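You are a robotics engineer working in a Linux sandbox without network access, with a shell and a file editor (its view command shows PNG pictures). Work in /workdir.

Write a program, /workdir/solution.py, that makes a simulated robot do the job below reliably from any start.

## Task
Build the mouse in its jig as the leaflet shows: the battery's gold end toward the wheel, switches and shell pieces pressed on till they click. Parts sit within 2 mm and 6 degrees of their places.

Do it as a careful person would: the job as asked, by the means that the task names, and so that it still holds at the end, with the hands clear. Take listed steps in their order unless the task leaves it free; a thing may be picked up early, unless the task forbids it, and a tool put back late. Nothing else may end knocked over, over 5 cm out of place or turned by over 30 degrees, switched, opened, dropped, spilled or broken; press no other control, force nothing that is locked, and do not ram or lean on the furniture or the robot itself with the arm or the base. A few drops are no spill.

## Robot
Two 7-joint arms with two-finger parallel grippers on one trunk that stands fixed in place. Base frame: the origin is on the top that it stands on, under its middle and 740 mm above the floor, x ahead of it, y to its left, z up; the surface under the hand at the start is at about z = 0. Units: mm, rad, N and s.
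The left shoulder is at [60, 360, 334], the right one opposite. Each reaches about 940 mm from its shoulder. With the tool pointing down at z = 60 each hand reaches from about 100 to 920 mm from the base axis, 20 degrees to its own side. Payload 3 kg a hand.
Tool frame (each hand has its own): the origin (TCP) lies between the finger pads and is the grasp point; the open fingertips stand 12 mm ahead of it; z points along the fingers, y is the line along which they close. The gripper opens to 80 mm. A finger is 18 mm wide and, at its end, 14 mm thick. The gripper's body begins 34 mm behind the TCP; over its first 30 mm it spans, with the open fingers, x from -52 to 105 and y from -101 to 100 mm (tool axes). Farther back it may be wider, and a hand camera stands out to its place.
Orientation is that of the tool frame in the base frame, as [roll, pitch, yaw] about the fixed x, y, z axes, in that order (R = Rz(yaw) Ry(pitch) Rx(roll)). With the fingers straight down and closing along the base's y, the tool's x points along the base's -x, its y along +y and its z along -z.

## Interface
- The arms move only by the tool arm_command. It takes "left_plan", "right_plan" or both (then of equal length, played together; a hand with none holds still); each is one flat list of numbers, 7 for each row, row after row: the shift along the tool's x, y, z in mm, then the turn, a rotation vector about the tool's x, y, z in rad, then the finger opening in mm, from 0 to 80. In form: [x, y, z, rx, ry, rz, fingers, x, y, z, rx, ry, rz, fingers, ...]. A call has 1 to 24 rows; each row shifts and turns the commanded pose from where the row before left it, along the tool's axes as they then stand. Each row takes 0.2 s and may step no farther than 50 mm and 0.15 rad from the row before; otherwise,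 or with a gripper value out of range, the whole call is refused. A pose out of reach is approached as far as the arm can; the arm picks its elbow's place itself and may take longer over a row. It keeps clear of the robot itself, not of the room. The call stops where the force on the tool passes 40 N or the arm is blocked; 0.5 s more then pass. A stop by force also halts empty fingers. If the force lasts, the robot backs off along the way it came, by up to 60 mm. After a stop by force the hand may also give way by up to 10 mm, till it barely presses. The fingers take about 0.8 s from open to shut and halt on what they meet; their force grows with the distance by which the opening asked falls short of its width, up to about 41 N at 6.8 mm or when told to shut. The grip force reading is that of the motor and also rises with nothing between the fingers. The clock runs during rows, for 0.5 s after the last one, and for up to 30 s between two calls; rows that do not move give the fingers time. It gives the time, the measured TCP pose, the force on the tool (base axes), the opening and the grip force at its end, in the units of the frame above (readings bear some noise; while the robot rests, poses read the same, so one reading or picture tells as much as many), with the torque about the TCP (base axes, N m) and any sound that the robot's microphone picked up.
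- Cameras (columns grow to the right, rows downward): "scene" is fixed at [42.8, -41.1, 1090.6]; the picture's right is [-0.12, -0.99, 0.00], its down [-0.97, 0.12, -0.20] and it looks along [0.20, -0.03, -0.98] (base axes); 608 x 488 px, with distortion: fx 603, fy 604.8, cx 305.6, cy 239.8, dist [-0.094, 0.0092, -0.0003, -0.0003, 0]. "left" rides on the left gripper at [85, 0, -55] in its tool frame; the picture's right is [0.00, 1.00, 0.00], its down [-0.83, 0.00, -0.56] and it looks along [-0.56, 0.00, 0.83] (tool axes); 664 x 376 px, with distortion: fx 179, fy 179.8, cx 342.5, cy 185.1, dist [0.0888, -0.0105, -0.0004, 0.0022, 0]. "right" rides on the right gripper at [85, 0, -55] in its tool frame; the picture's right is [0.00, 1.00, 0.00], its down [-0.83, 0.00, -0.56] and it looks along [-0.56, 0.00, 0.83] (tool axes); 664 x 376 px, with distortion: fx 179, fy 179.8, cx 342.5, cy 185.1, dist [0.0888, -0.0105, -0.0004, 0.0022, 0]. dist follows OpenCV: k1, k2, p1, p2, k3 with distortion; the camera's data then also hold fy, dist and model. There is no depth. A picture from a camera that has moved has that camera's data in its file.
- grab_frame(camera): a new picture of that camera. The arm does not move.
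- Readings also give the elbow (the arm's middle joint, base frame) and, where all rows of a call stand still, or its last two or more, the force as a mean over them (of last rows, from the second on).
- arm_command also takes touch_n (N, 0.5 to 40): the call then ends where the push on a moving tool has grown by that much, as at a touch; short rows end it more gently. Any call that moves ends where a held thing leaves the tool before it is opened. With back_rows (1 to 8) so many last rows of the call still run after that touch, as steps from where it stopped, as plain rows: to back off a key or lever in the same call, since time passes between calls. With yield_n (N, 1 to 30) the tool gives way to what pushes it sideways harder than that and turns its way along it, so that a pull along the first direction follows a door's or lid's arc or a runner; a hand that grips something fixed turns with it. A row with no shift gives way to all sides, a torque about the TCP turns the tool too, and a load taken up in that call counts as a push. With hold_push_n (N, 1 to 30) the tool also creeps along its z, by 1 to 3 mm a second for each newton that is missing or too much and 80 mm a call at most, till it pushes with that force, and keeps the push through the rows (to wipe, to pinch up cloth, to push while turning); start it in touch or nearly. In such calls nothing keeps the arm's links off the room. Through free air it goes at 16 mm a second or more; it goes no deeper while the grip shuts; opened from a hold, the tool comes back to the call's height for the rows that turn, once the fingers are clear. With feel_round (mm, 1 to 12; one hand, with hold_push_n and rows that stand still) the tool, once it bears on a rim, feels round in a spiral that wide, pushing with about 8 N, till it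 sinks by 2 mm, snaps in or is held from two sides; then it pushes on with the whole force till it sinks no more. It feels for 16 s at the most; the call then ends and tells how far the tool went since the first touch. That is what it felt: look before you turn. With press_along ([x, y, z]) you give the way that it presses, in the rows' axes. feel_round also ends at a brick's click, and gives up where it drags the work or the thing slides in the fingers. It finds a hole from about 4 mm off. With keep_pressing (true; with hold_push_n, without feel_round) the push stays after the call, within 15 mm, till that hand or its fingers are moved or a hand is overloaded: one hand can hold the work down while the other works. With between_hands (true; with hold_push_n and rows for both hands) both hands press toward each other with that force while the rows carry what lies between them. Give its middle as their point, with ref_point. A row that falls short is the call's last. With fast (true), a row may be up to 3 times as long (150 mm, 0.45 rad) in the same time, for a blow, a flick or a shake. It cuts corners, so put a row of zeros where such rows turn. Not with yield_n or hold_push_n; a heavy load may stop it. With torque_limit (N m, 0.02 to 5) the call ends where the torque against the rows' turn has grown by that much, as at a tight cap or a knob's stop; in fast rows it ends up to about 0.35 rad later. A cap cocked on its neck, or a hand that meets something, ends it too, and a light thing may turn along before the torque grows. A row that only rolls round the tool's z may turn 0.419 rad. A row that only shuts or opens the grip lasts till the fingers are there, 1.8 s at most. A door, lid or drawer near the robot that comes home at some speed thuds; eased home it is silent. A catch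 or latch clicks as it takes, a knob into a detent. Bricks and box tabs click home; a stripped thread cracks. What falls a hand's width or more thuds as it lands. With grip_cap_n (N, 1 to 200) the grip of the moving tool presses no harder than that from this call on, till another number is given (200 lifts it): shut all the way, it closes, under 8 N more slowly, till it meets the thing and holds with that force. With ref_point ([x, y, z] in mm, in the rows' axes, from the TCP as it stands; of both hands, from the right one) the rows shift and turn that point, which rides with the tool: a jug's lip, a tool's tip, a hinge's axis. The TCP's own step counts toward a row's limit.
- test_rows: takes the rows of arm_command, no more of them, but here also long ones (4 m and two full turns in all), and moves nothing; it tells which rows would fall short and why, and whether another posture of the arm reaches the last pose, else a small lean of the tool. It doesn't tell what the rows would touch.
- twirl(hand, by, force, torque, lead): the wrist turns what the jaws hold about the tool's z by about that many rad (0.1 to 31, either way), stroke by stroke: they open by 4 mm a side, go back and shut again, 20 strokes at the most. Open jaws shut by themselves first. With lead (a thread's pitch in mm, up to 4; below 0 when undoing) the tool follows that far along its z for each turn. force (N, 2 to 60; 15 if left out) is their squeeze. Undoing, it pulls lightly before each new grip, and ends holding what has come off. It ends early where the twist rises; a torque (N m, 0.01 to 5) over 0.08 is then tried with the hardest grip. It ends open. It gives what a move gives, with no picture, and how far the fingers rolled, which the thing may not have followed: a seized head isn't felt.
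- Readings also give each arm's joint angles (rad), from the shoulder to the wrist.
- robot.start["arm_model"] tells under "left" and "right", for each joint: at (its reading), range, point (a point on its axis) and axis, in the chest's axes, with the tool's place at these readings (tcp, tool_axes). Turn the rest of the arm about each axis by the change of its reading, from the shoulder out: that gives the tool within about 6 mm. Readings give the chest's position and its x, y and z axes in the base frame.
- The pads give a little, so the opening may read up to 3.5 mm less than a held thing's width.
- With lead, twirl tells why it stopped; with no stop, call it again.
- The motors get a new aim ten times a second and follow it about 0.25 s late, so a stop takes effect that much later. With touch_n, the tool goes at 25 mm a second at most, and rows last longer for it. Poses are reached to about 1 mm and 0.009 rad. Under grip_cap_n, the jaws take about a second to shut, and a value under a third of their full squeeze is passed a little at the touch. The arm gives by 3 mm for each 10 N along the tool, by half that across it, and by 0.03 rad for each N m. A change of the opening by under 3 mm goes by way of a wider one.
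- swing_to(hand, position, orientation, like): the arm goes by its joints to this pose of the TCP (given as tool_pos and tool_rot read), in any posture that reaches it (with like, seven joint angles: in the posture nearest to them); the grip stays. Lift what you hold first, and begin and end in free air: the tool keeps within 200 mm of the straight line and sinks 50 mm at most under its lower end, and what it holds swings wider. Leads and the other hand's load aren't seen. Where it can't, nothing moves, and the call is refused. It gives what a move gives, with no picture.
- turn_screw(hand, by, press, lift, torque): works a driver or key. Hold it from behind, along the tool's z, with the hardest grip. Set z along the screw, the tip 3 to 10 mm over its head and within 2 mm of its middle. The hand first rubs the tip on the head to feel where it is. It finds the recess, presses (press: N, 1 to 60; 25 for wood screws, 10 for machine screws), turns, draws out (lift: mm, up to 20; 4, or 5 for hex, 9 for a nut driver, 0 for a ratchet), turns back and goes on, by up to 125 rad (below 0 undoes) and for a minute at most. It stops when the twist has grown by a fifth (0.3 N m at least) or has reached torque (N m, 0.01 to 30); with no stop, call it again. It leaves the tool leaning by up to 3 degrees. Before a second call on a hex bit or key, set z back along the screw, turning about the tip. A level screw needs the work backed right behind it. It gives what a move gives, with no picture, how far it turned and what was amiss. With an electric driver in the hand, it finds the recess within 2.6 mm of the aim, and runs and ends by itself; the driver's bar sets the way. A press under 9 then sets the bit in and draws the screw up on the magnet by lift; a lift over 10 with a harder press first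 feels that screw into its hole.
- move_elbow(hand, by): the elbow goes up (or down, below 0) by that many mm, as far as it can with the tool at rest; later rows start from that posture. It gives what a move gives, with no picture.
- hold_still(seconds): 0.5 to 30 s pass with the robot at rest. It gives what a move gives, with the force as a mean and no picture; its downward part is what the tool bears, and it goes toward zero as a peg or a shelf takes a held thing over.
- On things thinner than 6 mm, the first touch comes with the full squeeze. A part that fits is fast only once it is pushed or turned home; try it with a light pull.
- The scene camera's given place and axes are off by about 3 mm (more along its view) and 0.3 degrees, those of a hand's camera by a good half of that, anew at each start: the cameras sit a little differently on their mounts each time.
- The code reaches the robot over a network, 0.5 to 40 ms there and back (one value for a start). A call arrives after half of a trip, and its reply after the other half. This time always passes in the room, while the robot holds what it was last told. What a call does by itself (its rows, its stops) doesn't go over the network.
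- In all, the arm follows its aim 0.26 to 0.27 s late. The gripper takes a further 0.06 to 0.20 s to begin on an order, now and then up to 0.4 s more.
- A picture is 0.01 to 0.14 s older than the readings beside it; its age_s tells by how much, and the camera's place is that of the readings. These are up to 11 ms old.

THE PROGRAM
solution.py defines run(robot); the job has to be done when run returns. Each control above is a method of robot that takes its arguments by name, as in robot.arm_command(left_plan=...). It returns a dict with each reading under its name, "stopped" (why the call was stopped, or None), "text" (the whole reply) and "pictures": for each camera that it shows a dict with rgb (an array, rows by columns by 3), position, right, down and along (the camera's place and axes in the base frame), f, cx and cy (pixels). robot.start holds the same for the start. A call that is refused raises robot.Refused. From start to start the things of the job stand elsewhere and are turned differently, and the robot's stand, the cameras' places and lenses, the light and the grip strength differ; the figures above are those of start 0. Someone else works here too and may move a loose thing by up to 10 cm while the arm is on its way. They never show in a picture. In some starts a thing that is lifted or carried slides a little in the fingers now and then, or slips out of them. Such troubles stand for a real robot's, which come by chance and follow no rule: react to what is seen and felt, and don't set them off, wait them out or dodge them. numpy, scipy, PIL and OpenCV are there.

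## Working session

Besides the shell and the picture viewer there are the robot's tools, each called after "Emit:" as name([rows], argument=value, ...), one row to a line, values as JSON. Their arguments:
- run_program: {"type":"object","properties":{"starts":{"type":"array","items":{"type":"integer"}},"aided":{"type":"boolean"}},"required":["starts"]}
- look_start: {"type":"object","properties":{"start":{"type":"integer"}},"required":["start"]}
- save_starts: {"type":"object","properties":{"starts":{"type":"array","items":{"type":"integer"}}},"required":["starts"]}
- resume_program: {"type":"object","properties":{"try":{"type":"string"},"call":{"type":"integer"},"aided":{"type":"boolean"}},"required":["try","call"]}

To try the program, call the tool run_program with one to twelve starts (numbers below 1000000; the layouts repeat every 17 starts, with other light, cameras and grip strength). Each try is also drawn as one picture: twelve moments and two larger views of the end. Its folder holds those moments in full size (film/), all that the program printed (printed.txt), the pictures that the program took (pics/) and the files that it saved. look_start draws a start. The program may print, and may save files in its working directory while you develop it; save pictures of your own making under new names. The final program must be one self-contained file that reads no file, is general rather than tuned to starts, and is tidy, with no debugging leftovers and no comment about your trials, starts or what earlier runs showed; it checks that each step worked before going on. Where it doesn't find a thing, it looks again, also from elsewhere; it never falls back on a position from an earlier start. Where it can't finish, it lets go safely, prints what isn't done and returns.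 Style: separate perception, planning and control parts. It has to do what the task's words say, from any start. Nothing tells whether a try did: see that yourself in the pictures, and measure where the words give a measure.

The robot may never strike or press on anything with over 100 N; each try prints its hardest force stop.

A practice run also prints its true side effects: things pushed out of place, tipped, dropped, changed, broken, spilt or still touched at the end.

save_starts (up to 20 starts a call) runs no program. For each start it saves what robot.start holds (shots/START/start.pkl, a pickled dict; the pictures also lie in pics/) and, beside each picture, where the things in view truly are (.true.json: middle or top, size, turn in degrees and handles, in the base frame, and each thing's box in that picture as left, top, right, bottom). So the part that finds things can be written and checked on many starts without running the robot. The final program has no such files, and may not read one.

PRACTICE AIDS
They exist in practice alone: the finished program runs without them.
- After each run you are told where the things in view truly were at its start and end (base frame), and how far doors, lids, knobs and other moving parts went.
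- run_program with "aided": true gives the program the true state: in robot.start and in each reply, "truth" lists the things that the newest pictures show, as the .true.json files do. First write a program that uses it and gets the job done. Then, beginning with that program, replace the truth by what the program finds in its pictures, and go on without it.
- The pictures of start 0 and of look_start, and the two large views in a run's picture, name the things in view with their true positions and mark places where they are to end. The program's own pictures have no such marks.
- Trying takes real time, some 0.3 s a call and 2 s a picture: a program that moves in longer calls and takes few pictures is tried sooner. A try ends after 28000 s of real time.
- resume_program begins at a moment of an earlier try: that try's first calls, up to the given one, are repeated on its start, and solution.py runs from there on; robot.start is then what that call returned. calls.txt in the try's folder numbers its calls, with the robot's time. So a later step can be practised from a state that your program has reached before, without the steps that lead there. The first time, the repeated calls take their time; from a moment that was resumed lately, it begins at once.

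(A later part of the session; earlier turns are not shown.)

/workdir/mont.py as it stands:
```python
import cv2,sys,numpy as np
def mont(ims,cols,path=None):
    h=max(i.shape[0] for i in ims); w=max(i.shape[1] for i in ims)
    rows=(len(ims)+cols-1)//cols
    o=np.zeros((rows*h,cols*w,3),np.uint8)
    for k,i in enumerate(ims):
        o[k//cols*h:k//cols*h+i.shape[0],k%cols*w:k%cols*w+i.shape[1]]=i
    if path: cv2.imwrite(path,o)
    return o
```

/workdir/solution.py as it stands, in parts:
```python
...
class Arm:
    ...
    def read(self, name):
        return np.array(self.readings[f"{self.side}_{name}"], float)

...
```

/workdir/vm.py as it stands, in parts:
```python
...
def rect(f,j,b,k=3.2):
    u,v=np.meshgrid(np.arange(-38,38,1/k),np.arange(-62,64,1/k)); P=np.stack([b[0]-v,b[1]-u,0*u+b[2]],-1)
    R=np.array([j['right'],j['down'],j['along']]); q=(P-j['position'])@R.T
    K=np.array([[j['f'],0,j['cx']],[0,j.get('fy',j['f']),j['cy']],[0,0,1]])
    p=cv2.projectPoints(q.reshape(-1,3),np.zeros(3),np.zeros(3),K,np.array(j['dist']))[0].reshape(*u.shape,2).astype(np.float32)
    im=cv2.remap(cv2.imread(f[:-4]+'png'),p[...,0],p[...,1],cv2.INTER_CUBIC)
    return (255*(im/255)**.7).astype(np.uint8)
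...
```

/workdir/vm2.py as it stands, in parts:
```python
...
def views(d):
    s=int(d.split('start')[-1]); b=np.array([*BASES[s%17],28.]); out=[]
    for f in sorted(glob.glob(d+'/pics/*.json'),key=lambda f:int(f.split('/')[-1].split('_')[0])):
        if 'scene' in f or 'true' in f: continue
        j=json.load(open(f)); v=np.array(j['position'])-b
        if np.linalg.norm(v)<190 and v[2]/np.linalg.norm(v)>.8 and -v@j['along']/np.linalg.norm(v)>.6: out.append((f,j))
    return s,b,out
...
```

Emit:
run_program(starts=[287,307,325,343,362,383,403,421,441,459], aided=false)

```text
start 287: the program ran to its end; ended at 1179 s after 725 calls; force stops 0; side effects: none; picture: runs/054_start287/film.png
truly, at the start (base frame, mm): sensor lens middle [394.0, -76.0, 20.0], turned -156.0 degrees; mouse circuit board middle [408.0, -145.0, 21.0], turned -93.0 degrees; steel weight middle [340.0, -233.0, 19.0], turned 135.0 degrees; steel weight middle [141.0, 27.0, 19.0], turned -178.0 degrees; scroll wheel middle [255.0, 50.0, 26.0], turned -90.0 degrees; mouse battery middle [423.0, 12.0, 19.0], turned 80.0 degrees; red microswitch middle [409.0, 47.0, 17.0], turned -156.0 degrees; red microswitch middle [22.0, -81.0, 5.0], turned 61.0 degrees; nose strip middle [371.0, 37.0, 16.0], turned -29.0 degrees; orange speed key middle [156.0, -28.0, 16.0], turned -23.0 degrees; left mouse button middle [89.0, -94.0, 8.0], turned 100.0 degrees; right mouse button middle [265.0, -98.0, 20.0], turned -5.0 degrees; teal palm cover middle [361.0, 167.0, 28.0], turned 41.0 degrees; mouse leaflet middle [575.0, -35.0, 133.0], turned -90.0 degrees; brown work board middle [300.0, -35.0, 15.0], turned -90.0 degrees; grey mouse base middle [250.0, -35.0, 19.0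], turned -90.0 degrees
truly, at the end (base frame, mm): scroll wheel middle [284.0, -34.0, 37.0], turned -89.0 degrees; nose strip middle [302.0, -35.0, 27.0], turned -92.0 degrees; orange speed key middle [264.0, -35.0, 37.0], turned -89.0 degrees; left mouse button middle [281.0, -18.0, 33.0], turned -88.0 degrees; right mouse button middle [282.0, -52.0, 33.0], turned -90.0 degrees; teal palm cover middle [225.0, -36.0, 33.0], turned -89.0 degrees
The lens is in its place.
The circuit board is in its place.
The switch is in its place.
The switch is in its place.
The wheel is in its place.
The battery is in its place.
The weight is in its place.
The weight is in its place.
The speed key is in its place.
The nose strip is in its place.
The left button is in its place.
The right button is in its place.
The palm cover is in its place.
The mouse is built.

start 307: the program ran to its end; ended at 1132 s after 730 calls; force stops 0; side effects: none; picture: runs/054_start307/film.png
truly, at the start (base frame, mm): sensor lens middle [159.0, 179.0, 8.0], turned -77.0 degrees; mouse circuit board middle [483.0, 130.0, 21.0], turned 148.0 degrees; steel weight middle [169.0, -140.0, 7.0], turned 161.0 degrees; steel weight middle [159.0, 21.0, 7.0], turned -63.0 degrees; scroll wheel middle [305.0, 100.0, 26.0], turned -90.0 degrees; mouse battery middle [408.0, 42.0, 19.0], turned 99.0 degrees; red microswitch middle [311.0, 306.0, 17.0], turned 161.0 degrees; red microswitch middle [404.0, 141.0, 17.0], turned 57.0 degrees; nose strip middle [165.0, -200.0, 4.0], turned 9.0 degrees; orange speed key middle [383.0, 4.0, 16.0], turned 74.0 degrees; left mouse button middle [372.0, -188.0, 20.0], turned -151.0 degrees; right mouse button middle [461.0,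 -108.0, 20.0], turned 105.0 degrees; teal palm cover middle [424.0, 243.0, 28.0], turned 156.0 degrees; mouse leaflet middle [625.0, 15.0, 133.0], turned -90.0 degrees; brown work board middle [350.0, 15.0, 15.0], turned -90.0 degrees
truly, at the end (base frame, mm): steel weight middle [276.0, -2.0, 22.0], turned 54.0 degrees; steel weight middle [276.0, 31.0, 22.0], turned -14.0 degrees; scroll wheel middle [334.0, 15.0, 37.0], turned -90.0 degrees; mouse battery middle [275.0, 14.0, 22.0], turned -90.0 degrees; nose strip middle [352.0, 14.0, 27.0], turned -89.0 degrees; orange speed key middle [313.0, 14.0, 37.0], turned -90.0 degrees; left mouse button middle [331.0, 31.0, 33.0], turned -89.0 degrees; right mouse button middle [330.0, -2.0, 33.0], turned -90.0 degrees; teal palm cover middle [274.0, 15.0, 33.0], turned -90.0 degrees
The lens is in its place.
The circuit board is in its place.
The switch is in its place.
The switch is in its place.
The wheel is in its place.
The battery is in its place.
The weight is in its place.
Trying again, since it is no longer where it was seen.
The weight is in its place.
The speed key is in its place.
The nose strip is in its place.
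The left button is in its place.
The right button is in its place.
The palm cover is in its place.
The mouse is built.

start 325: the program ran to its end; ended at 1154 s after 716 calls; force stops 0; side effects: none; picture: runs/054_start325/film.png
truly, at the start (base frame, mm): sensor lens middle [458.0, 75.0, 20.0], turned -145.0 degrees; mouse circuit board middle [193.0, -93.0, 21.0], turned -92.0 degrees; steel weight middle [280.0, -142.0, 19.0], turned -35.0 degrees; steel weight middle [437.0, -295.0, 19.0], turned -124.0 degrees; scroll wheel middle [305.0, 0.0, 26.0], turned -90.0 degrees; mouse battery middle [192.0, 88.0, 19.0], turned 48.0 degrees; red microswitch middle [422.0, 93.0, 17.0], turned 66.0 degrees; red microswitch middle [433.0, -20.0, 17.0], turned -64.0 degrees; nose strip middle [259.0, 40.0, 16.0], turned -107.0 degrees; orange speed key middle [262.0, -272.0, 16.0], turned -77.0 degrees; left mouse button middle [392.0, -170.0, 20.0], turned -156.0 degrees; right mouse button middle [426.0, -223.0, 20.0], turned -26.0 degrees; teal palm cover middle [371.0, 230.0, 28.0], turned 111.0 degrees; mouse leaflet middle [625.0, -85.0, 133.0], turned -90.0 degrees; brown work board middle [350.0, -85.0, 15.0], turned -90.0 degrees; grey mouse base middle [300.0, -85.0, 19.0], turned -90.0 degrees
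truly, at the end (base frame, mm): scroll wheel middle [333.0, -86.0, 37.0], turned -90.0 degrees; orange speed key middle [312.0, -86.0, 37.0], turned -91.0 degrees; left mouse button middle [330.0, -69.0, 33.0], turned -90.0 degrees; right mouse button middle [330.0, -103.0, 33.0], turned -92.0 degrees; teal palm cover middle [274.0, -86.0, 33.0], turned -91.0 degrees
The lens is in its place.
The circuit board is in its place.
The switch is in its place.
The switch is in its place.
The wheel is in its place.
The battery is in its place.
The weight is in its place.
The weight is in its place.
The speed key is in its place.
The nose strip is in its place.
The left button is in its place.
The right button is in its place.
The palm cover is in its place.
The mouse is built.

start 343: the program ran to its end; ended at 1182 s after 744 calls; force stops 0; side effects: none; picture: runs/054_start343/film.png
truly, at the start (base frame, mm): sensor lens middle [462.0, 46.0, 20.0], turned 119.0 degrees; mouse circuit board middle [320.0, -258.0, 21.0], turned -138.0 degrees; steel weight middle [339.0, -372.0, 19.0], turned -82.0 degrees; steel weight middle [417.0, -91.0, 19.0], turned -157.0 degrees; scroll wheel middle [305.0, 0.0, 26.0], turned -90.0 degrees; mouse battery middle [455.0, -37.0, 19.0], turned 172.0 degrees; red microswitch middle [449.0, -216.0, 17.0], turned 116.0 degrees; red microswitch middle [460.0, 95.0, 17.0], turned 63.0 degrees; nose strip middle [385.0, -79.0, 16.0], turned -163.0 degrees; orange speed key middle [236.0, -343.0, 16.0], turned -124.0 degrees; left mouse button middle [159.0, 59.0, 8.0], turned -126.0 degrees; right mouse button middle [148.0, -225.0, 8.0], turned 146.0 degrees; teal palm cover middle [438.0, 145.0,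 28.0], turned 92.0 degrees; mouse leaflet middle [626.0, -91.0, 133.0], turned -89.0 degrees; brown work board middle [350.0, -85.0, 15.0], turned -90.0 degrees; grey mouse base middle [300.0, -85.0, 19.0], turned -90.0 degrees
truly, at the end (base frame, mm): scroll wheel middle [335.0, -84.0, 37.0], turned -89.0 degrees; orange speed key middle [314.0, -84.0, 37.0], turned -89.0 degrees; left mouse button middle [331.0, -68.0, 33.0], turned -89.0 degrees; right mouse button middle [332.0, -101.0, 33.0], turned -89.0 degrees; teal palm cover middle [275.0, -85.0, 33.0], turned -89.0 degrees
The lens is in its place.
The circuit board is in its place.
The switch is in its place.
The switch is in its place.
The wheel is in its place.
The battery is in its place.
The weight is in its place.
The weight is in its place.
Trying again, since the right arm stopped on its way: out of reach.
The speed key is in its place.
The nose strip is in its place.
The left button is in its place.
The right button is in its place.
The palm cover is in its place.
The mouse is built.

start 362: the program ran to its end; ended at 1159 s after 713 calls; force stops 0; side effects: none; picture: runs/054_start362/film.png
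truly, at the start (base frame, mm): sensor lens middle [215.0, 77.0, 20.0], turned -73.0 degrees; mouse circuit board middle [467.0, -107.0, 21.0], turned -29.0 degrees; steel weight middle [237.0, 15.0, 19.0], turned 24.0 degrees; steel weight middle [248.0, 70.0, 19.0], turned 147.0 degrees; scroll wheel middle [305.0, 50.0, 26.0], turned -90.0 degrees; mouse battery middle [402.0, -214.0, 19.0], turned 10.0 degrees; red microswitch middle [321.0, 251.0, 17.0], turned -165.0 degrees; nose strip middle [453.0, -23.0, 16.0], turned 94.0 degrees; orange speed key middle [447.0, 43.0, 16.0], turned 63.0 degrees; left mouse button middle [352.0, 166.0, 28.0], turned -28.0 degrees; right mouse button middle [139.0, -170.0, 8.0], turned -11.0 degrees; teal palm cover middle [386.0, 264.0, 28.0], turned 34.0 degrees; mouse leaflet middle [624.0, -32.0, 133.0], turned -89.0 degrees
truly, at the end (base frame, mm): scroll wheel middle [335.0, -35.0, 37.0], turned -89.0 degrees; mouse battery middle [276.0, -36.0, 22.0], turned -90.0 degrees; orange speed key middle [314.0, -35.0, 37.0], turned -90.0 degrees; left mouse button middle [331.0, -18.0, 33.0], turned -89.0 degrees; right mouse button middle [332.0, -52.0, 33.0], turned -90.0 degrees; teal palm cover middle [275.0, -35.0, 33.0], turned -90.0 degrees
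The lens is in its place.
The circuit board is in its place.
The switch is in its place.
The switch is in its place.
The wheel is in its place.
The battery is in its place.
The weight is in its place.
The weight is in its place.
The speed key is in its place.
The nose strip is in its place.
Trying again, since the fingers missed it.
The left button is in its place.
The right button is in its place.
The palm cover is in its place.
The mouse is built.

start 383: the program ran to its end; ended at 1272 s after 762 calls; force stops 0; side effects: none; picture: runs/054_start383/film.png
truly, at the start (base frame, mm): sensor lens middle [389.0, 213.0, 20.0], turned -22.0 degrees; mouse circuit board middle [442.0, 124.0, 21.0], turned 168.0 degrees; steel weight middle [421.0, -81.0, 19.0], turned -22.0 degrees; scroll wheel middle [305.0, 50.0, 26.0], turned -90.0 degrees; mouse battery middle [200.0, -94.0, 19.0], turned 119.0 degrees; nose strip middle [202.0, -202.0, 16.0], turned -115.0 degrees; orange speed key middle [154.0, -186.0, 2.0], turned -7.0 degrees; left mouse button middle [359.0, -188.0, 20.0], turned 130.0 degrees; right mouse button middle [204.0, -271.0, 20.0], turned -7.0 degrees; teal palm cover middle [258.0, 129.0, 29.0], turned -119.0 degrees; mouse leaflet middle [629.0, -59.0, 133.0], turned -90.0 degrees; brown work board middle [350.0, -35.0, 15.0], turned -90.0 degrees; grey mouse base middle [300.0, -35.0, 19.0], turned -90.0 degrees
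truly, at the end (base frame, mm): scroll wheel middle [333.0, -34.0, 37.0], turned -89.0 degrees; orange speed key middle [312.0, -34.0, 37.0], turned -89.0 degrees; left mouse button middle [329.0, -17.0, 33.0], turned -88.0 degrees; right mouse button middle [330.0, -51.0, 33.0], turned -90.0 degrees; teal palm cover middle [273.0, -35.0, 33.0], turned -89.0 degrees
The lens is in its place.
Trying again, since it slid in the fingers.
The circuit board is in its place.
The switch is in its place.
The switch is in its place.
The wheel is in its place.
The battery is in its place.
The weight is in its place.
The weight is in its place.
The speed key is in its place.
Trying again, since it slipped out of the fingers.
The nose strip is in its place.
The left button is in its place.
The right button is in its place.
Trying again, since it slid in the fingers.
The palm cover is in its place.
The mouse is built.

start 403: the program ran to its end; ended at 1094 s after 702 calls; force stops 0; side effects: none; picture: runs/054_start403/film.png
truly, at the start (base frame, mm): sensor lens middle [385.0, -224.0, 20.0], turned -85.0 degrees; mouse circuit board middle [449.0, -22.0, 21.0], turned 170.0 degrees; steel weight middle [335.0, -122.0, 19.0], turned 129.0 degrees; scroll wheel middle [305.0, 50.0, 26.0], turned -90.0 degrees; mouse battery middle [374.0, -288.0, 19.0], turned -153.0 degrees; nose strip middle [146.0, -128.0, 4.0], turned 54.0 degrees; orange speed key middle [155.0, -24.0, 2.0], turned -156.0 degrees; left mouse button middle [486.0, 121.0, 20.0], turned -1.0 degrees; right mouse button middle [209.0, 71.0, 20.0], turned 44.0 degrees; teal palm cover middle [260.0, 232.0, 28.0], turned 101.0 degrees; mouse leaflet middle [625.0, -35.0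, 133.0], turned -90.0 degrees; brown work board middle [350.0, -35.0, 15.0], turned -90.0 degrees; grey mouse base middle [300.0, -35.0, 19.0], turned -90.0 degrees
truly, at the end (base frame, mm): steel weight middle [276.0, -52.0, 22.0], turned 80.0 degrees; steel weight middle [275.0, -18.0, 22.0], turned 74.0 degrees; scroll wheel middle [333.0, -34.0, 37.0], turned -89.0 degrees; mouse battery middle [275.0, -35.0, 22.0], turned -89.0 degrees; nose strip middle [351.0, -33.0, 27.0], turned -90.0 degrees; orange speed key middle [313.0, -34.0, 37.0], turned -89.0 degrees; left mouse button middle [330.0, -17.0, 33.0], turned -88.0 degrees; right mouse button middle [331.0, -50.0, 33.0], turned -89.0 degrees; teal palm cover middle [274.0, -35.0, 33.0], turned -89.0 degrees
The lens is in its place.
The circuit board is in its place.
The switch is in its place.
The switch is in its place.
The wheel is in its place.
The battery is in its place.
The weight is in its place.
The weight is in its place.
The speed key is in its place.
The nose strip is in its place.
The left button is in its place.
The right button is in its place.
The palm cover is in its place.
The mouse is built.

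start 421: the program ran to its end; ended at 1612 s after 951 calls; force stops 0; side effects: none; picture: runs/054_start421/film.png
truly, at the start (base frame, mm): sensor lens middle [320.0, -256.0, 20.0], turned 101.0 degrees; mouse circuit board middle [113.0, 16.0, 9.0], turned -58.0 degrees; steel weight middle [395.0, -130.0, 19.0], turned 52.0 degrees; steel weight middle [226.0, -340.0, 19.0], turned 158.0 degrees; scroll wheel middle [255.0, 50.0, 26.0], turned -90.0 degrees; mouse battery middle [225.0, 78.0, 19.0], turned 167.0 degrees; nose strip middle [364.0, -106.0, 16.0], turned -88.0 degrees; orange speed key middle [204.0, -190.0, 16.0], turned -128.0 degrees; left mouse button middle [346.0, 220.0, 20.0], turned 121.0 degrees; right mouse button middle [118.0, -130.0, 21.0], turned -74.0 degrees; teal palm cover middle [363.0, -52.0, 28.0], turned 93.0 degrees; mouse leaflet middle [585.0, -23.0, 133.0], turned -90.0 degrees; brown work board middle [300.0, -35.0, 15.0], turned -90.0 degrees; grey mouse base middle [250.0, -35.0, 19.0], turned -90.0 degrees
truly, at the end (base frame, mm): mouse circuit board middle [277.0, -34.0, 30.0], turned -90.0 degrees; scroll wheel middle [285.0, -34.0, 37.0], turned -90.0 degrees; red microswitch middle [288.0, -47.0, 27.0], turned 89.0 degrees; nose strip middle [302.0, -34.0, 27.0], turned -91.0 degrees; orange speed key middle [264.0, -34.0, 37.0], turned -91.0 degrees; left mouse button middle [281.0, -17.0, 33.0], turned -89.0 degrees; right mouse button middle [281.0, -51.0, 33.0], turned -91.0 degrees; teal palm cover middle [225.0, -35.0, 33.0], turned -89.0 degrees
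The lens is in its place.
The circuit board is in its place.
The switch is in its place.
Trying again, since it slipped out of the fingers.
The switch is in its place.
The wheel is in its place.
The battery is in its place.
The weight is in its place.
The weight is in its place.
The speed key is in its place.
Trying again, since it is no longer where it was seen.
The nose strip is in its place.
Trying again, since it slipped out of the fingers.
The left button is in its place.
Trying again, since it slipped out of the fingers.
Trying again, since it slipped out of the fingers.
Trying again, since it slipped out of the fingers.
The right button is in its place.
The palm cover is in its place.
The mouse is built.

start 441: the program ran to its end; ended at 1880 s after 1111 calls; force stops 0; side effects: none; picture: runs/054_start441/film.png
truly, at the start (base frame, mm): sensor lens middle [304.0, -76.0, 20.0], turned 130.0 degrees; mouse circuit board middle [466.0, 204.0, 21.0], turned 115.0 degrees; steel weight middle [304.0, -147.0, 19.0], turned 17.0 degrees; steel weight middle [225.0, -214.0, 19.0], turned -153.0 degrees; scroll wheel middle [305.0, 100.0, 26.0], turned -90.0 degrees; mouse battery middle [168.0, 221.0, 7.0], turned -1.0 degrees; red microswitch middle [389.0, 169.0, 17.0], turned 146.0 degrees; red microswitch middle [330.0, 248.0, 17.0], turned -13.0 degrees; nose strip middle [282.0, 65.0, 16.0], turned -40.0 degrees; orange speed key middle [420.0, -212.0, 16.0], turned -109.0 degrees; left mouse button middle [372.0, 271.0, 20.0], turned -96.0 degrees; right mouse button middle [515.0, 85.0, 19.0], turned -175.0 degrees; teal palm cover middle [440.0, -1.0, 28.0], turned -10.0 degrees; mouse leaflet middle [625.0, 15.0, 133.0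], turned -90.0 degrees; brown work board middle [350.0, 15.0, 15.0], turned -90.0 degrees; grey mouse base middle [300.0, 15.0, 19.0], turned -90.0 degrees
truly, at the end (base frame, mm): scroll wheel middle [334.0, 15.0, 37.0], turned -91.0 degrees; orange speed key middle [313.0, 15.0, 37.0], turned -90.0 degrees; left mouse button middle [331.0, 31.0, 33.0], turned -90.0 degrees; right mouse button middle [331.0, -2.0, 33.0], turned -91.0 degrees; teal palm cover middle [275.0, 15.0, 33.0], turned -90.0 degrees
Trying again, since it slipped out of the fingers.
The lens is in its place.
The circuit board is in its place.
The switch is in its place.
The switch is in its place.
The wheel is in its place.
The battery is in its place.
The weight is in its place.
The weight is in its place.
The speed key is in its place.
The nose strip is in its place.
Trying again, since it slipped out of the fingers.
Trying again, since it slipped out of the fingers.
Trying again, since the fingers missed it.
Trying again, since it slipped out of the fingers.
The left button is in its place.
Trying again, since it slid in the fingers.
The right button is in its place.
Trying again, since it slid in the fingers.
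Trying again, since it slid in the fingers.
The palm cover is in its place.
The mouse is built.

start 459: the program ran to its end; ended at 1564 s after 938 calls; force stops 0; side effects: none; picture: runs/054_start459/film.png
truly, at the start (base frame, mm): sensor lens middle [142.0, 33.0, 20.0], turned 146.0 degrees; mouse circuit board middle [415.0, -176.0, 21.0], turned -88.0 degrees; steel weight middle [361.0, -124.0, 19.0], turned 52.0 degrees; mouse battery middle [387.0, -58.0, 19.0], turned 100.0 degrees; nose strip middle [265.0, -382.0, 16.0], turned 124.0 degrees; left mouse button middle [341.0, 38.0, 23.0], turned 69.0 degrees; right mouse button middle [119.0, -235.0, 8.0], turned 24.0 degrees; teal palm cover middle [110.0, 141.0, 21.0], turned 94.0 degrees; mouse leaflet middle [574.0, -50.0, 133.0], turned -90.0 degrees; brown work board middle [300.0, -85.0, 15.0], turned -90.0 degrees
truly, at the end (base frame, mm): scroll wheel middle [283.0, -85.0, 37.0], turned -90.0 degrees; nose strip middle [301.0, -86.0, 27.0], turned -90.0 degrees; orange speed key middle [263.0, -86.0, 37.0], turned -89.0 degrees; left mouse button middle [280.0, -69.0, 33.0], turned -88.0 degrees; right mouse button middle [280.0, -102.0, 33.0], turned -90.0 degrees; teal palm cover middle [224.0, -86.0, 33.0], turned -90.0 degrees
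The lens is in its place.
The circuit board is in its place.
The switch is in its place.
The switch is in its place.
The wheel is in its place.
The battery is in its place.
The weight is in its place.
The weight is in its place.
Trying again, since it slipped out of the fingers.
The speed key is in its place.
Trying again, since it slipped out of the fingers.
Trying again, since it slipped out of the fingers.
The nose strip is in its place.
The left button is in its place.
The right button is in its place.
The palm cover is in its place.
The mouse is built.
```

```bash
cd /workdir && cat vm2.py && python vm2.py 054 && ls runs/054_start287 && python -c "
from PIL import Image; print(Image.open('v/a.jpg').size)"
```

```text
from vm import *
def views(d):
    s=int(d.split('start')[-1]); b=np.array([*BASES[s%17],28.]); out=[]
    for f in sorted(glob.glob(d+'/pics/*.json'),key=lambda f:int(f.split('/')[-1].split('_')[0])):
        if 'scene' in f or 'true' in f: continue
        j=json.load(open(f)); v=np.array(j['position'])-b
        if np.linalg.norm(v)<190 and v[2]/np.linalg.norm(v)>.8 and -v@j['along']/np.linalg.norm(v)>.6: out.append((f,j))
    return s,b,out
A=[];B=[]
for d in sorted(glob.glob(f'runs/{sys.argv[1]}*')):
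    s,b,o=views(d); a=c=None
    for f,j in o[::-1]:
        im=rect(f,j,b,2.6); h=cv2.cvtColor(im,cv2.COLOR_BGR2HSV).astype(int)
        blue=((abs(h[...,0]-110)<10)&(h[...,1]>70)).sum()/2.6**2
        cv2.putText(im,f'{s} {f.split("/")[-1].split("_")[0]}',(2,14),0,.5,(0,255,255))
        if c is None: c=im
        if blue>300: a=im; break
    A.append(a if a is not None else c*0); B.append(c)
n=(len(A)+1)//2
mont([x for p in zip(A,B) for x in p],8,'v/a.jpg')
calls.txt
film
film.png
pics
printed.txt
solution.py
(1584, 984)
```

View /workdir/v/a.jpg

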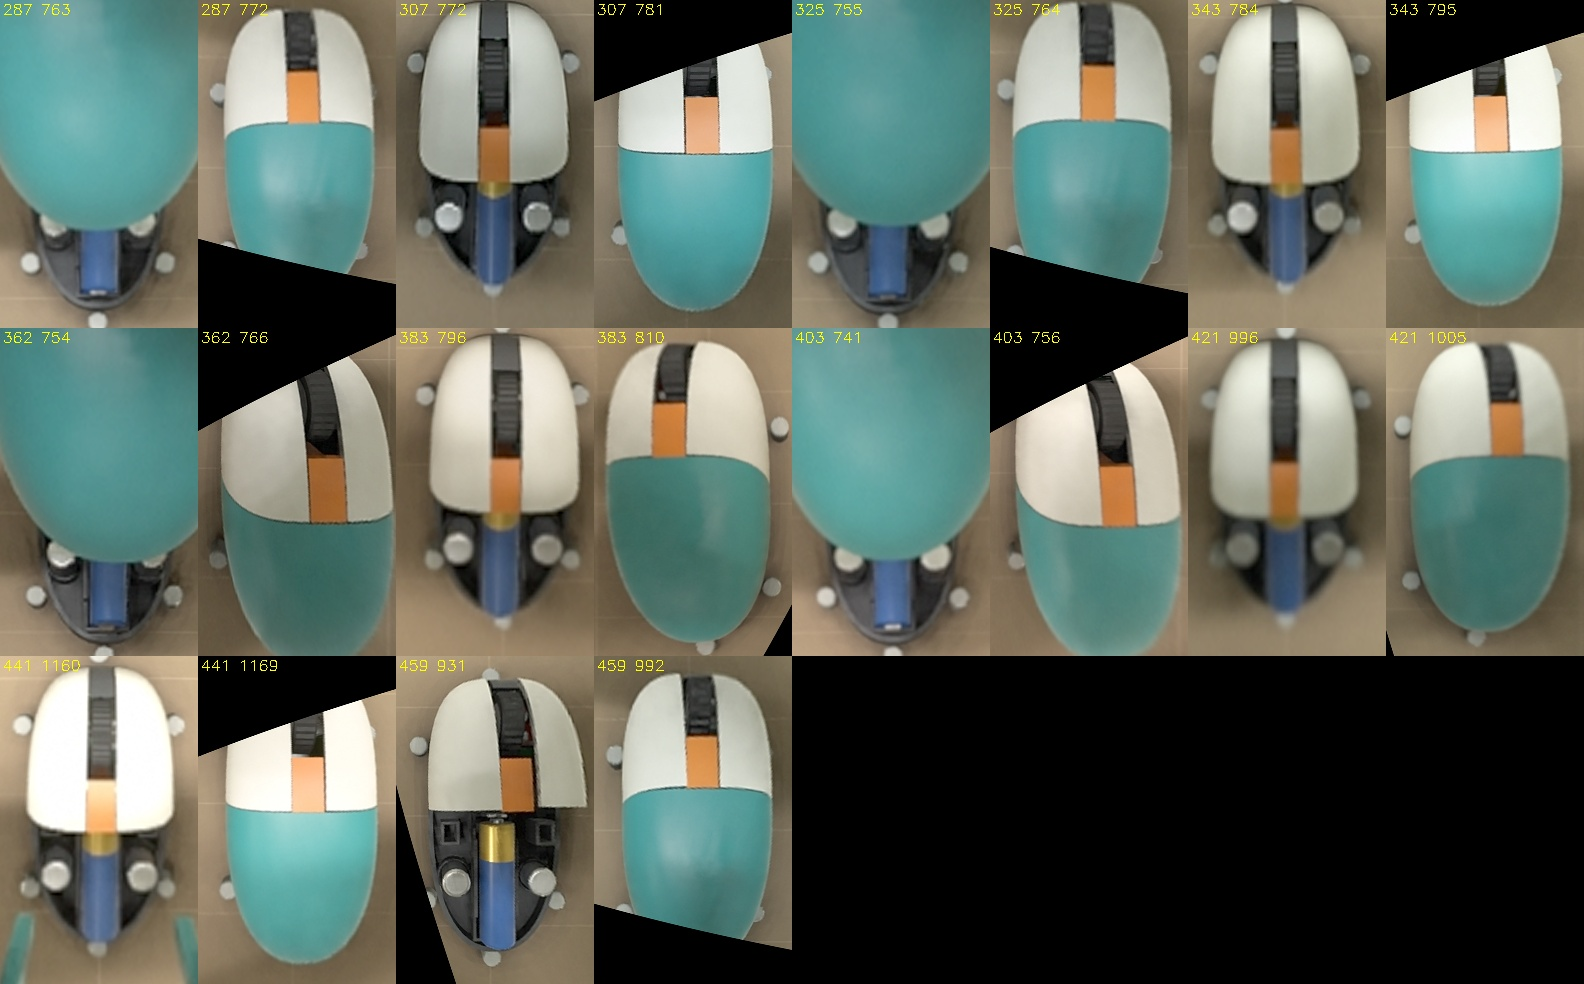

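```bash
cd /workdir && cat > vm3.py <<'E'
from vm import *
exec(open('vm2.py').read().split('A=[];B=[]')[0])
ims=[]
for d in sorted(glob.glob(f'runs/{sys.argv[1]}*')):
    s,b,o=views(d); best=None; pcb=None
    for f,j in o[::-1]:
        im=rect(f,j,b,2.6); h=cv2.cvtColor(im,cv2.COLOR_BGR2HSV).astype(int)
        blue=((abs(h[...,0]-110)<10)&(h[...,1]>70)).sum()/2.6**2
        green=((abs(h[...,0]-68)<14)&(h[...,1]>70)&(h[...,2]>30)).sum()/2.6**2
        red=(((h[...,0]<5)|(h[...,0]>172))&(h[...,1]>120)&(h[...,2]>50)).sum()/2.6**2
        black=(im.sum(2)==0).mean()
        sc=min(blue,450)/450+min(green,500)/500+min(red,120)/120-3*black
        if blue>250 and (best is None or sc>best[0]):
            cv2.putText(im,f'{s} {f.split("/")[-1].split("_")[0]}',(2,14),0,.5,(0,255,255)); best=(sc,im)
    ims.append(cv2.resize(best[1],None,fx=1.5,fy=1.5))
mont(ims,5,'v/b.jpg')
E
timeout 250 python vm3.py 054; for d in runs/054*; do echo $d $(grep -ci click $d/calls.txt) $(grep -ci thud $d/calls.txt) $(grep -c "slipped out" $d/printed.txt) $(grep -c "slid in" $d/printed.txt); done; head -5 runs/054_start287/calls.txt | cut -c1-200; cmp solution.py runs/054_start287/solution.py && echo same; grep -nE "open\(|imwrite|truth|pickle|np\.load|np\.save" solution.py; grep -n "print(" solution.py
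```

```text
runs/054_start287 0 0 0 0
runs/054_start307 0 0 0 0
runs/054_start325 0 0 0 0
runs/054_start343 0 0 0 0
runs/054_start362 0 0 0 0
runs/054_start383 0 0 1 2
runs/054_start403 0 0 0 0
runs/054_start421 0 0 5 0
runs/054_start441 0 0 4 3
runs/054_start459 0 0 3 0
1 1.1 s arm_command
2 2.5 s arm_command
3 3.9 s swing_to
4 6.2 s swing_to
5 6.2 s grab_frame
same
3065:                print(f"Trying again, since {reason}.")
3079:            print(f"The {step.kind.name} is in its place.")
3101:        print(f"Stopping, since {reason}.")
3105:        print(f"The hands could not be taken away: {reason}.")
3107:    print(f"Not done: {'; '.join(shortfalls)}." if shortfalls else "The mouse is built.")
```

View /workdir/v/b.jpg

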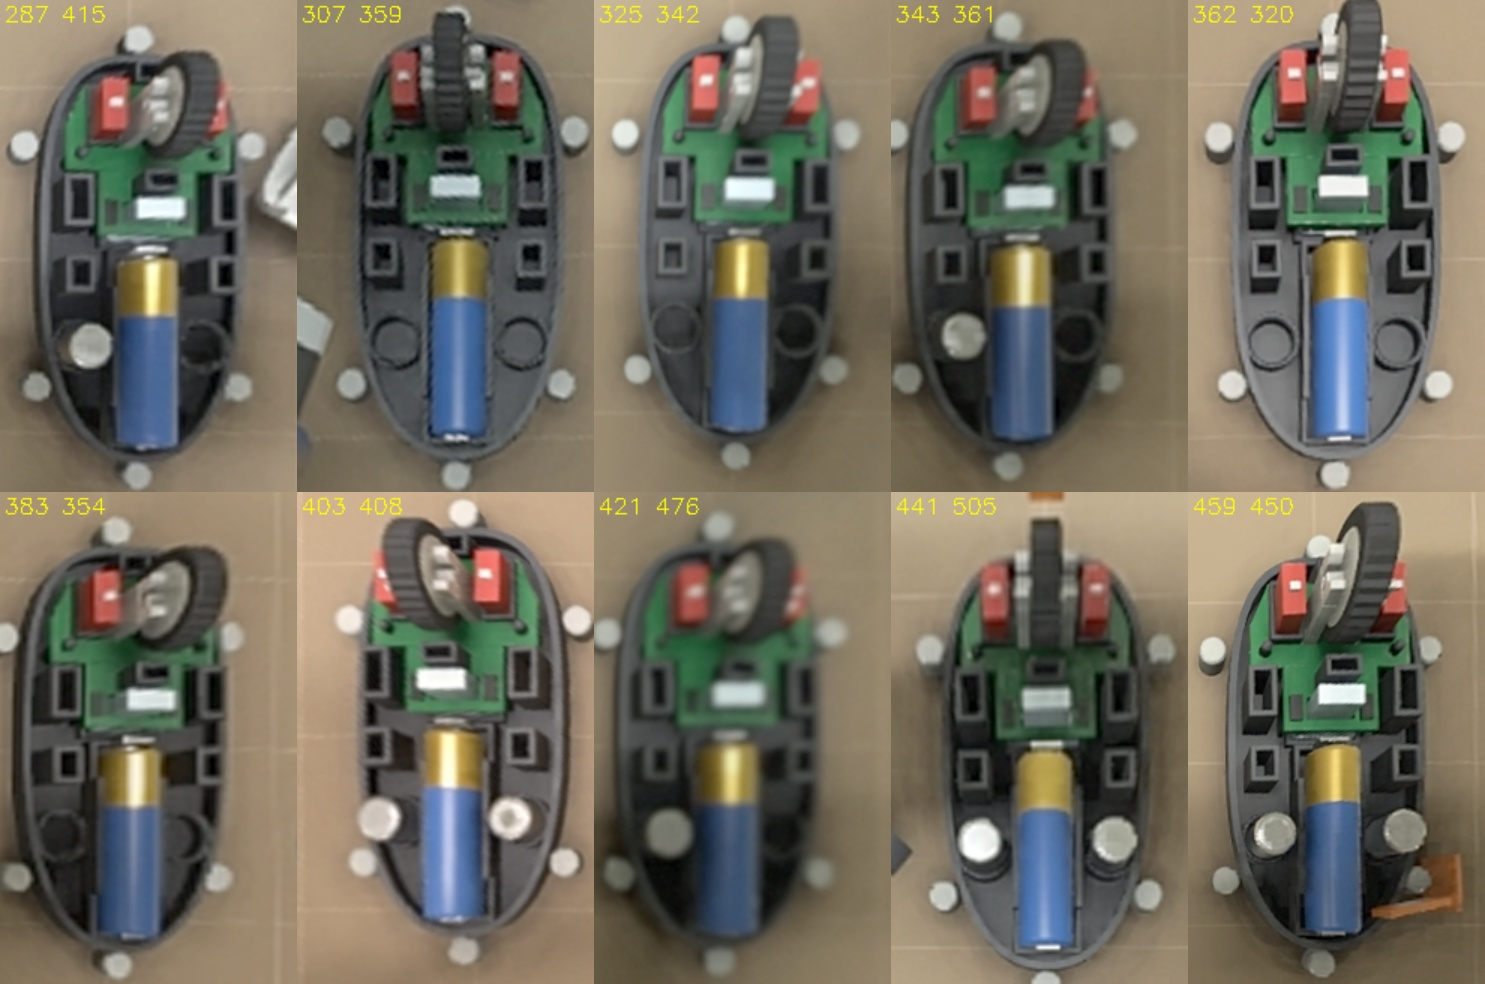

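```bash
cd /workdir && grep -n -i "click" solution.py | head -60; sed -n 3040,3107p solution.py
```

```text
404:    clicks: bool = False
414:         Step(SWITCH, (-12.1, 37, DECK + PLATE), (0, 0, 0), 2.4, 1, clicks=True),
415:         Step(SWITCH, (12.1, 37, DECK + PLATE), (0, 0, 0), 2.4, 1, clicks=True),
420:         Step(KEY, (0, 18, DECK + PLATE), (0, 0, 0), 8.4, 5.5, clicks=True),
421:         Step(NOSE, (0, 0, 0), (0, 49.4, 2.8), 9.1, 6.5, clicks=True),
422:         Step(LEFT_BUTTON, (0, 0, 0), (-19.5, 14.5, 2.7), 11.3, 8.6, 8, clicks=True, cant=(0.09, 0, 0.02), margin=1.6),
423:         Step(RIGHT_BUTTON, (0, 0, 0), (19.5, 14.5, 2.7), 11.3, 8.6, 8, clicks=True, cant=(0.09, 0, -0.02), margin=1.6),
424:         Step(COVER, (0, 0, 0), (0, -5, 2.7), 11.3, 9, clicks=True, berth=3)]
2686:            if step.clicks:
2935:        if step.clicks and not step.drop and self.ear.snaps == snaps:
2976:        if not step.clicks:
2989:        """How many of the parts that are in and should click have not done so, or have come off again."""
2990:        return sum(step.clicks for step in self.placed) - self.ear.snaps + self.ear.pops
2993:        """Presses the fitted parts, the slender ones first, till all that have come off have clicked again."""
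2997:                approach = step.clicks and self.unfastened() > spare and self.planner.pressing(step)
3004:        """Whether a part sits well. Once something has popped off, a missing click may be another part's."""
3005:        if step.clicks:
3034:                    self.bench.fitted[step] = goal if step.clicks else find
3036:                if step.clicks and find.quality > 0.5:
3038:            if find.quality < 0.45 or offset > 6 or angle > (0.3 if step.clicks else 0.6) or pressed == 2:
3040:            self.refasten(spare=step.clicks)
3084:                + ["a part has not clicked home"] * self.unfastened())
            self.refasten(spare=step.clicks)
            approach = needed(self.planner.pressing(step), "there is no room to press it")
            self.press(step, approach, find.centre - goal.centre)
        self.placed.remove(step)
        self.scout.last_seen = goal.centre
        if find.quality > 0.8:
            self.bench.loose.append(replace(find, sure=True))
        raise Setback("it does not sit in its place")

    def recover(self):
        """Brings both hands into free air."""
        self.unsettled = True
        for arm in sorted(self.arms, key=lambda arm: arm.held is not None):
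            arm.aim = arm.pose
            if separation(arm.pose, arm.other.pose)[0] < STAND_OFF:
                arm.move(backed(arm.aim, STAND_OFF), step=20)
            elif arm.pose[2, 3] < CARRY_HEIGHT - 5:
                arm.move(raised(arm.aim), step=15)

    def persist(self, job, tries):
        """Tries a job till it works; the last setback is passed on."""
        for _ in range(tries - 1):
            try:
                return job()
            except Setback as reason:
                print(f"Trying again, since {reason}.")
                with contextlib.suppress(Setback):
                    self.recover()
        return job()

    def build(self):
        self.persist(self.scout.find_board, 3)
        self.scout.survey()
        for step in STEPS:
            self.persist(functools.partial(self.fit, step), 14)
            for earlier in self.scout.displaced():
                del self.bench.fitted[earlier]
                self.persist(functools.partial(self.fit, earlier), 10)
            self.persist(self.refasten, 3)
            print(f"The {step.kind.name} is in its place.")

    def shortfalls(self):
        """What is not done."""
        return ([f"the {step.kind.name} is not fitted" for step in self.bench.unfitted()]
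                + ["a part has not clicked home"] * self.unfastened())

    def finish(self):
        """Lays down what is still held and takes the hands away."""
        self.recover()
        for arm in self.arms:
            if arm.held:
                self.lay_down(arm)
        for arm in self.arms:
            arm.park()


def run(robot):
    builder = Builder(robot)
    try:
        builder.build()
    except (Setback, Defeat, robot.Refused) as reason:
        print(f"Stopping, since {reason}.")
    try:
        builder.persist(builder.finish, 3)
    except (Setback, Defeat, robot.Refused) as reason:
        print(f"The hands could not be taken away: {reason}.")
    shortfalls = builder.shortfalls()
    print(f"Not done: {'; '.join(shortfalls)}." if shortfalls else "The mouse is built.")
```

View /workdir/runs/054_start441/film.png

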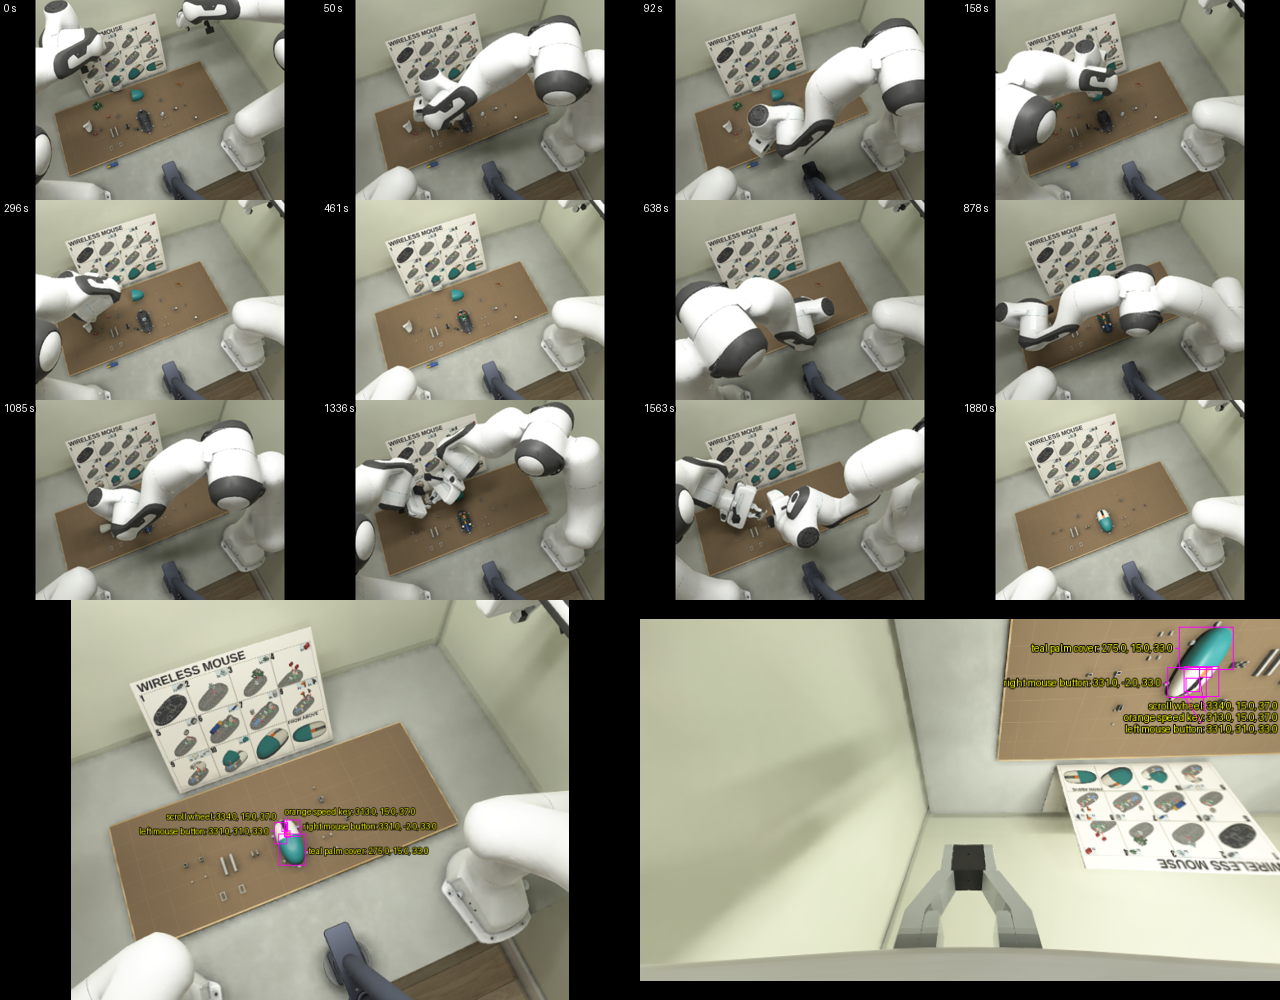

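```bash
cd /workdir && cmp solution.py runs/054_start459/solution.py && echo identical && python -c "import solution; print(callable(solution.run))" && cat runs/054*/printed.txt | grep -v "in its place" | sort | uniq -c
```

```text
identical
True
     10 The mouse is built.
      2 Trying again, since it is no longer where it was seen.
      5 Trying again, since it slid in the fingers.
     13 Trying again, since it slipped out of the fingers.
      2 Trying again, since the fingers missed it.
      1 Trying again, since the right arm stopped on its way: out of reach.
```

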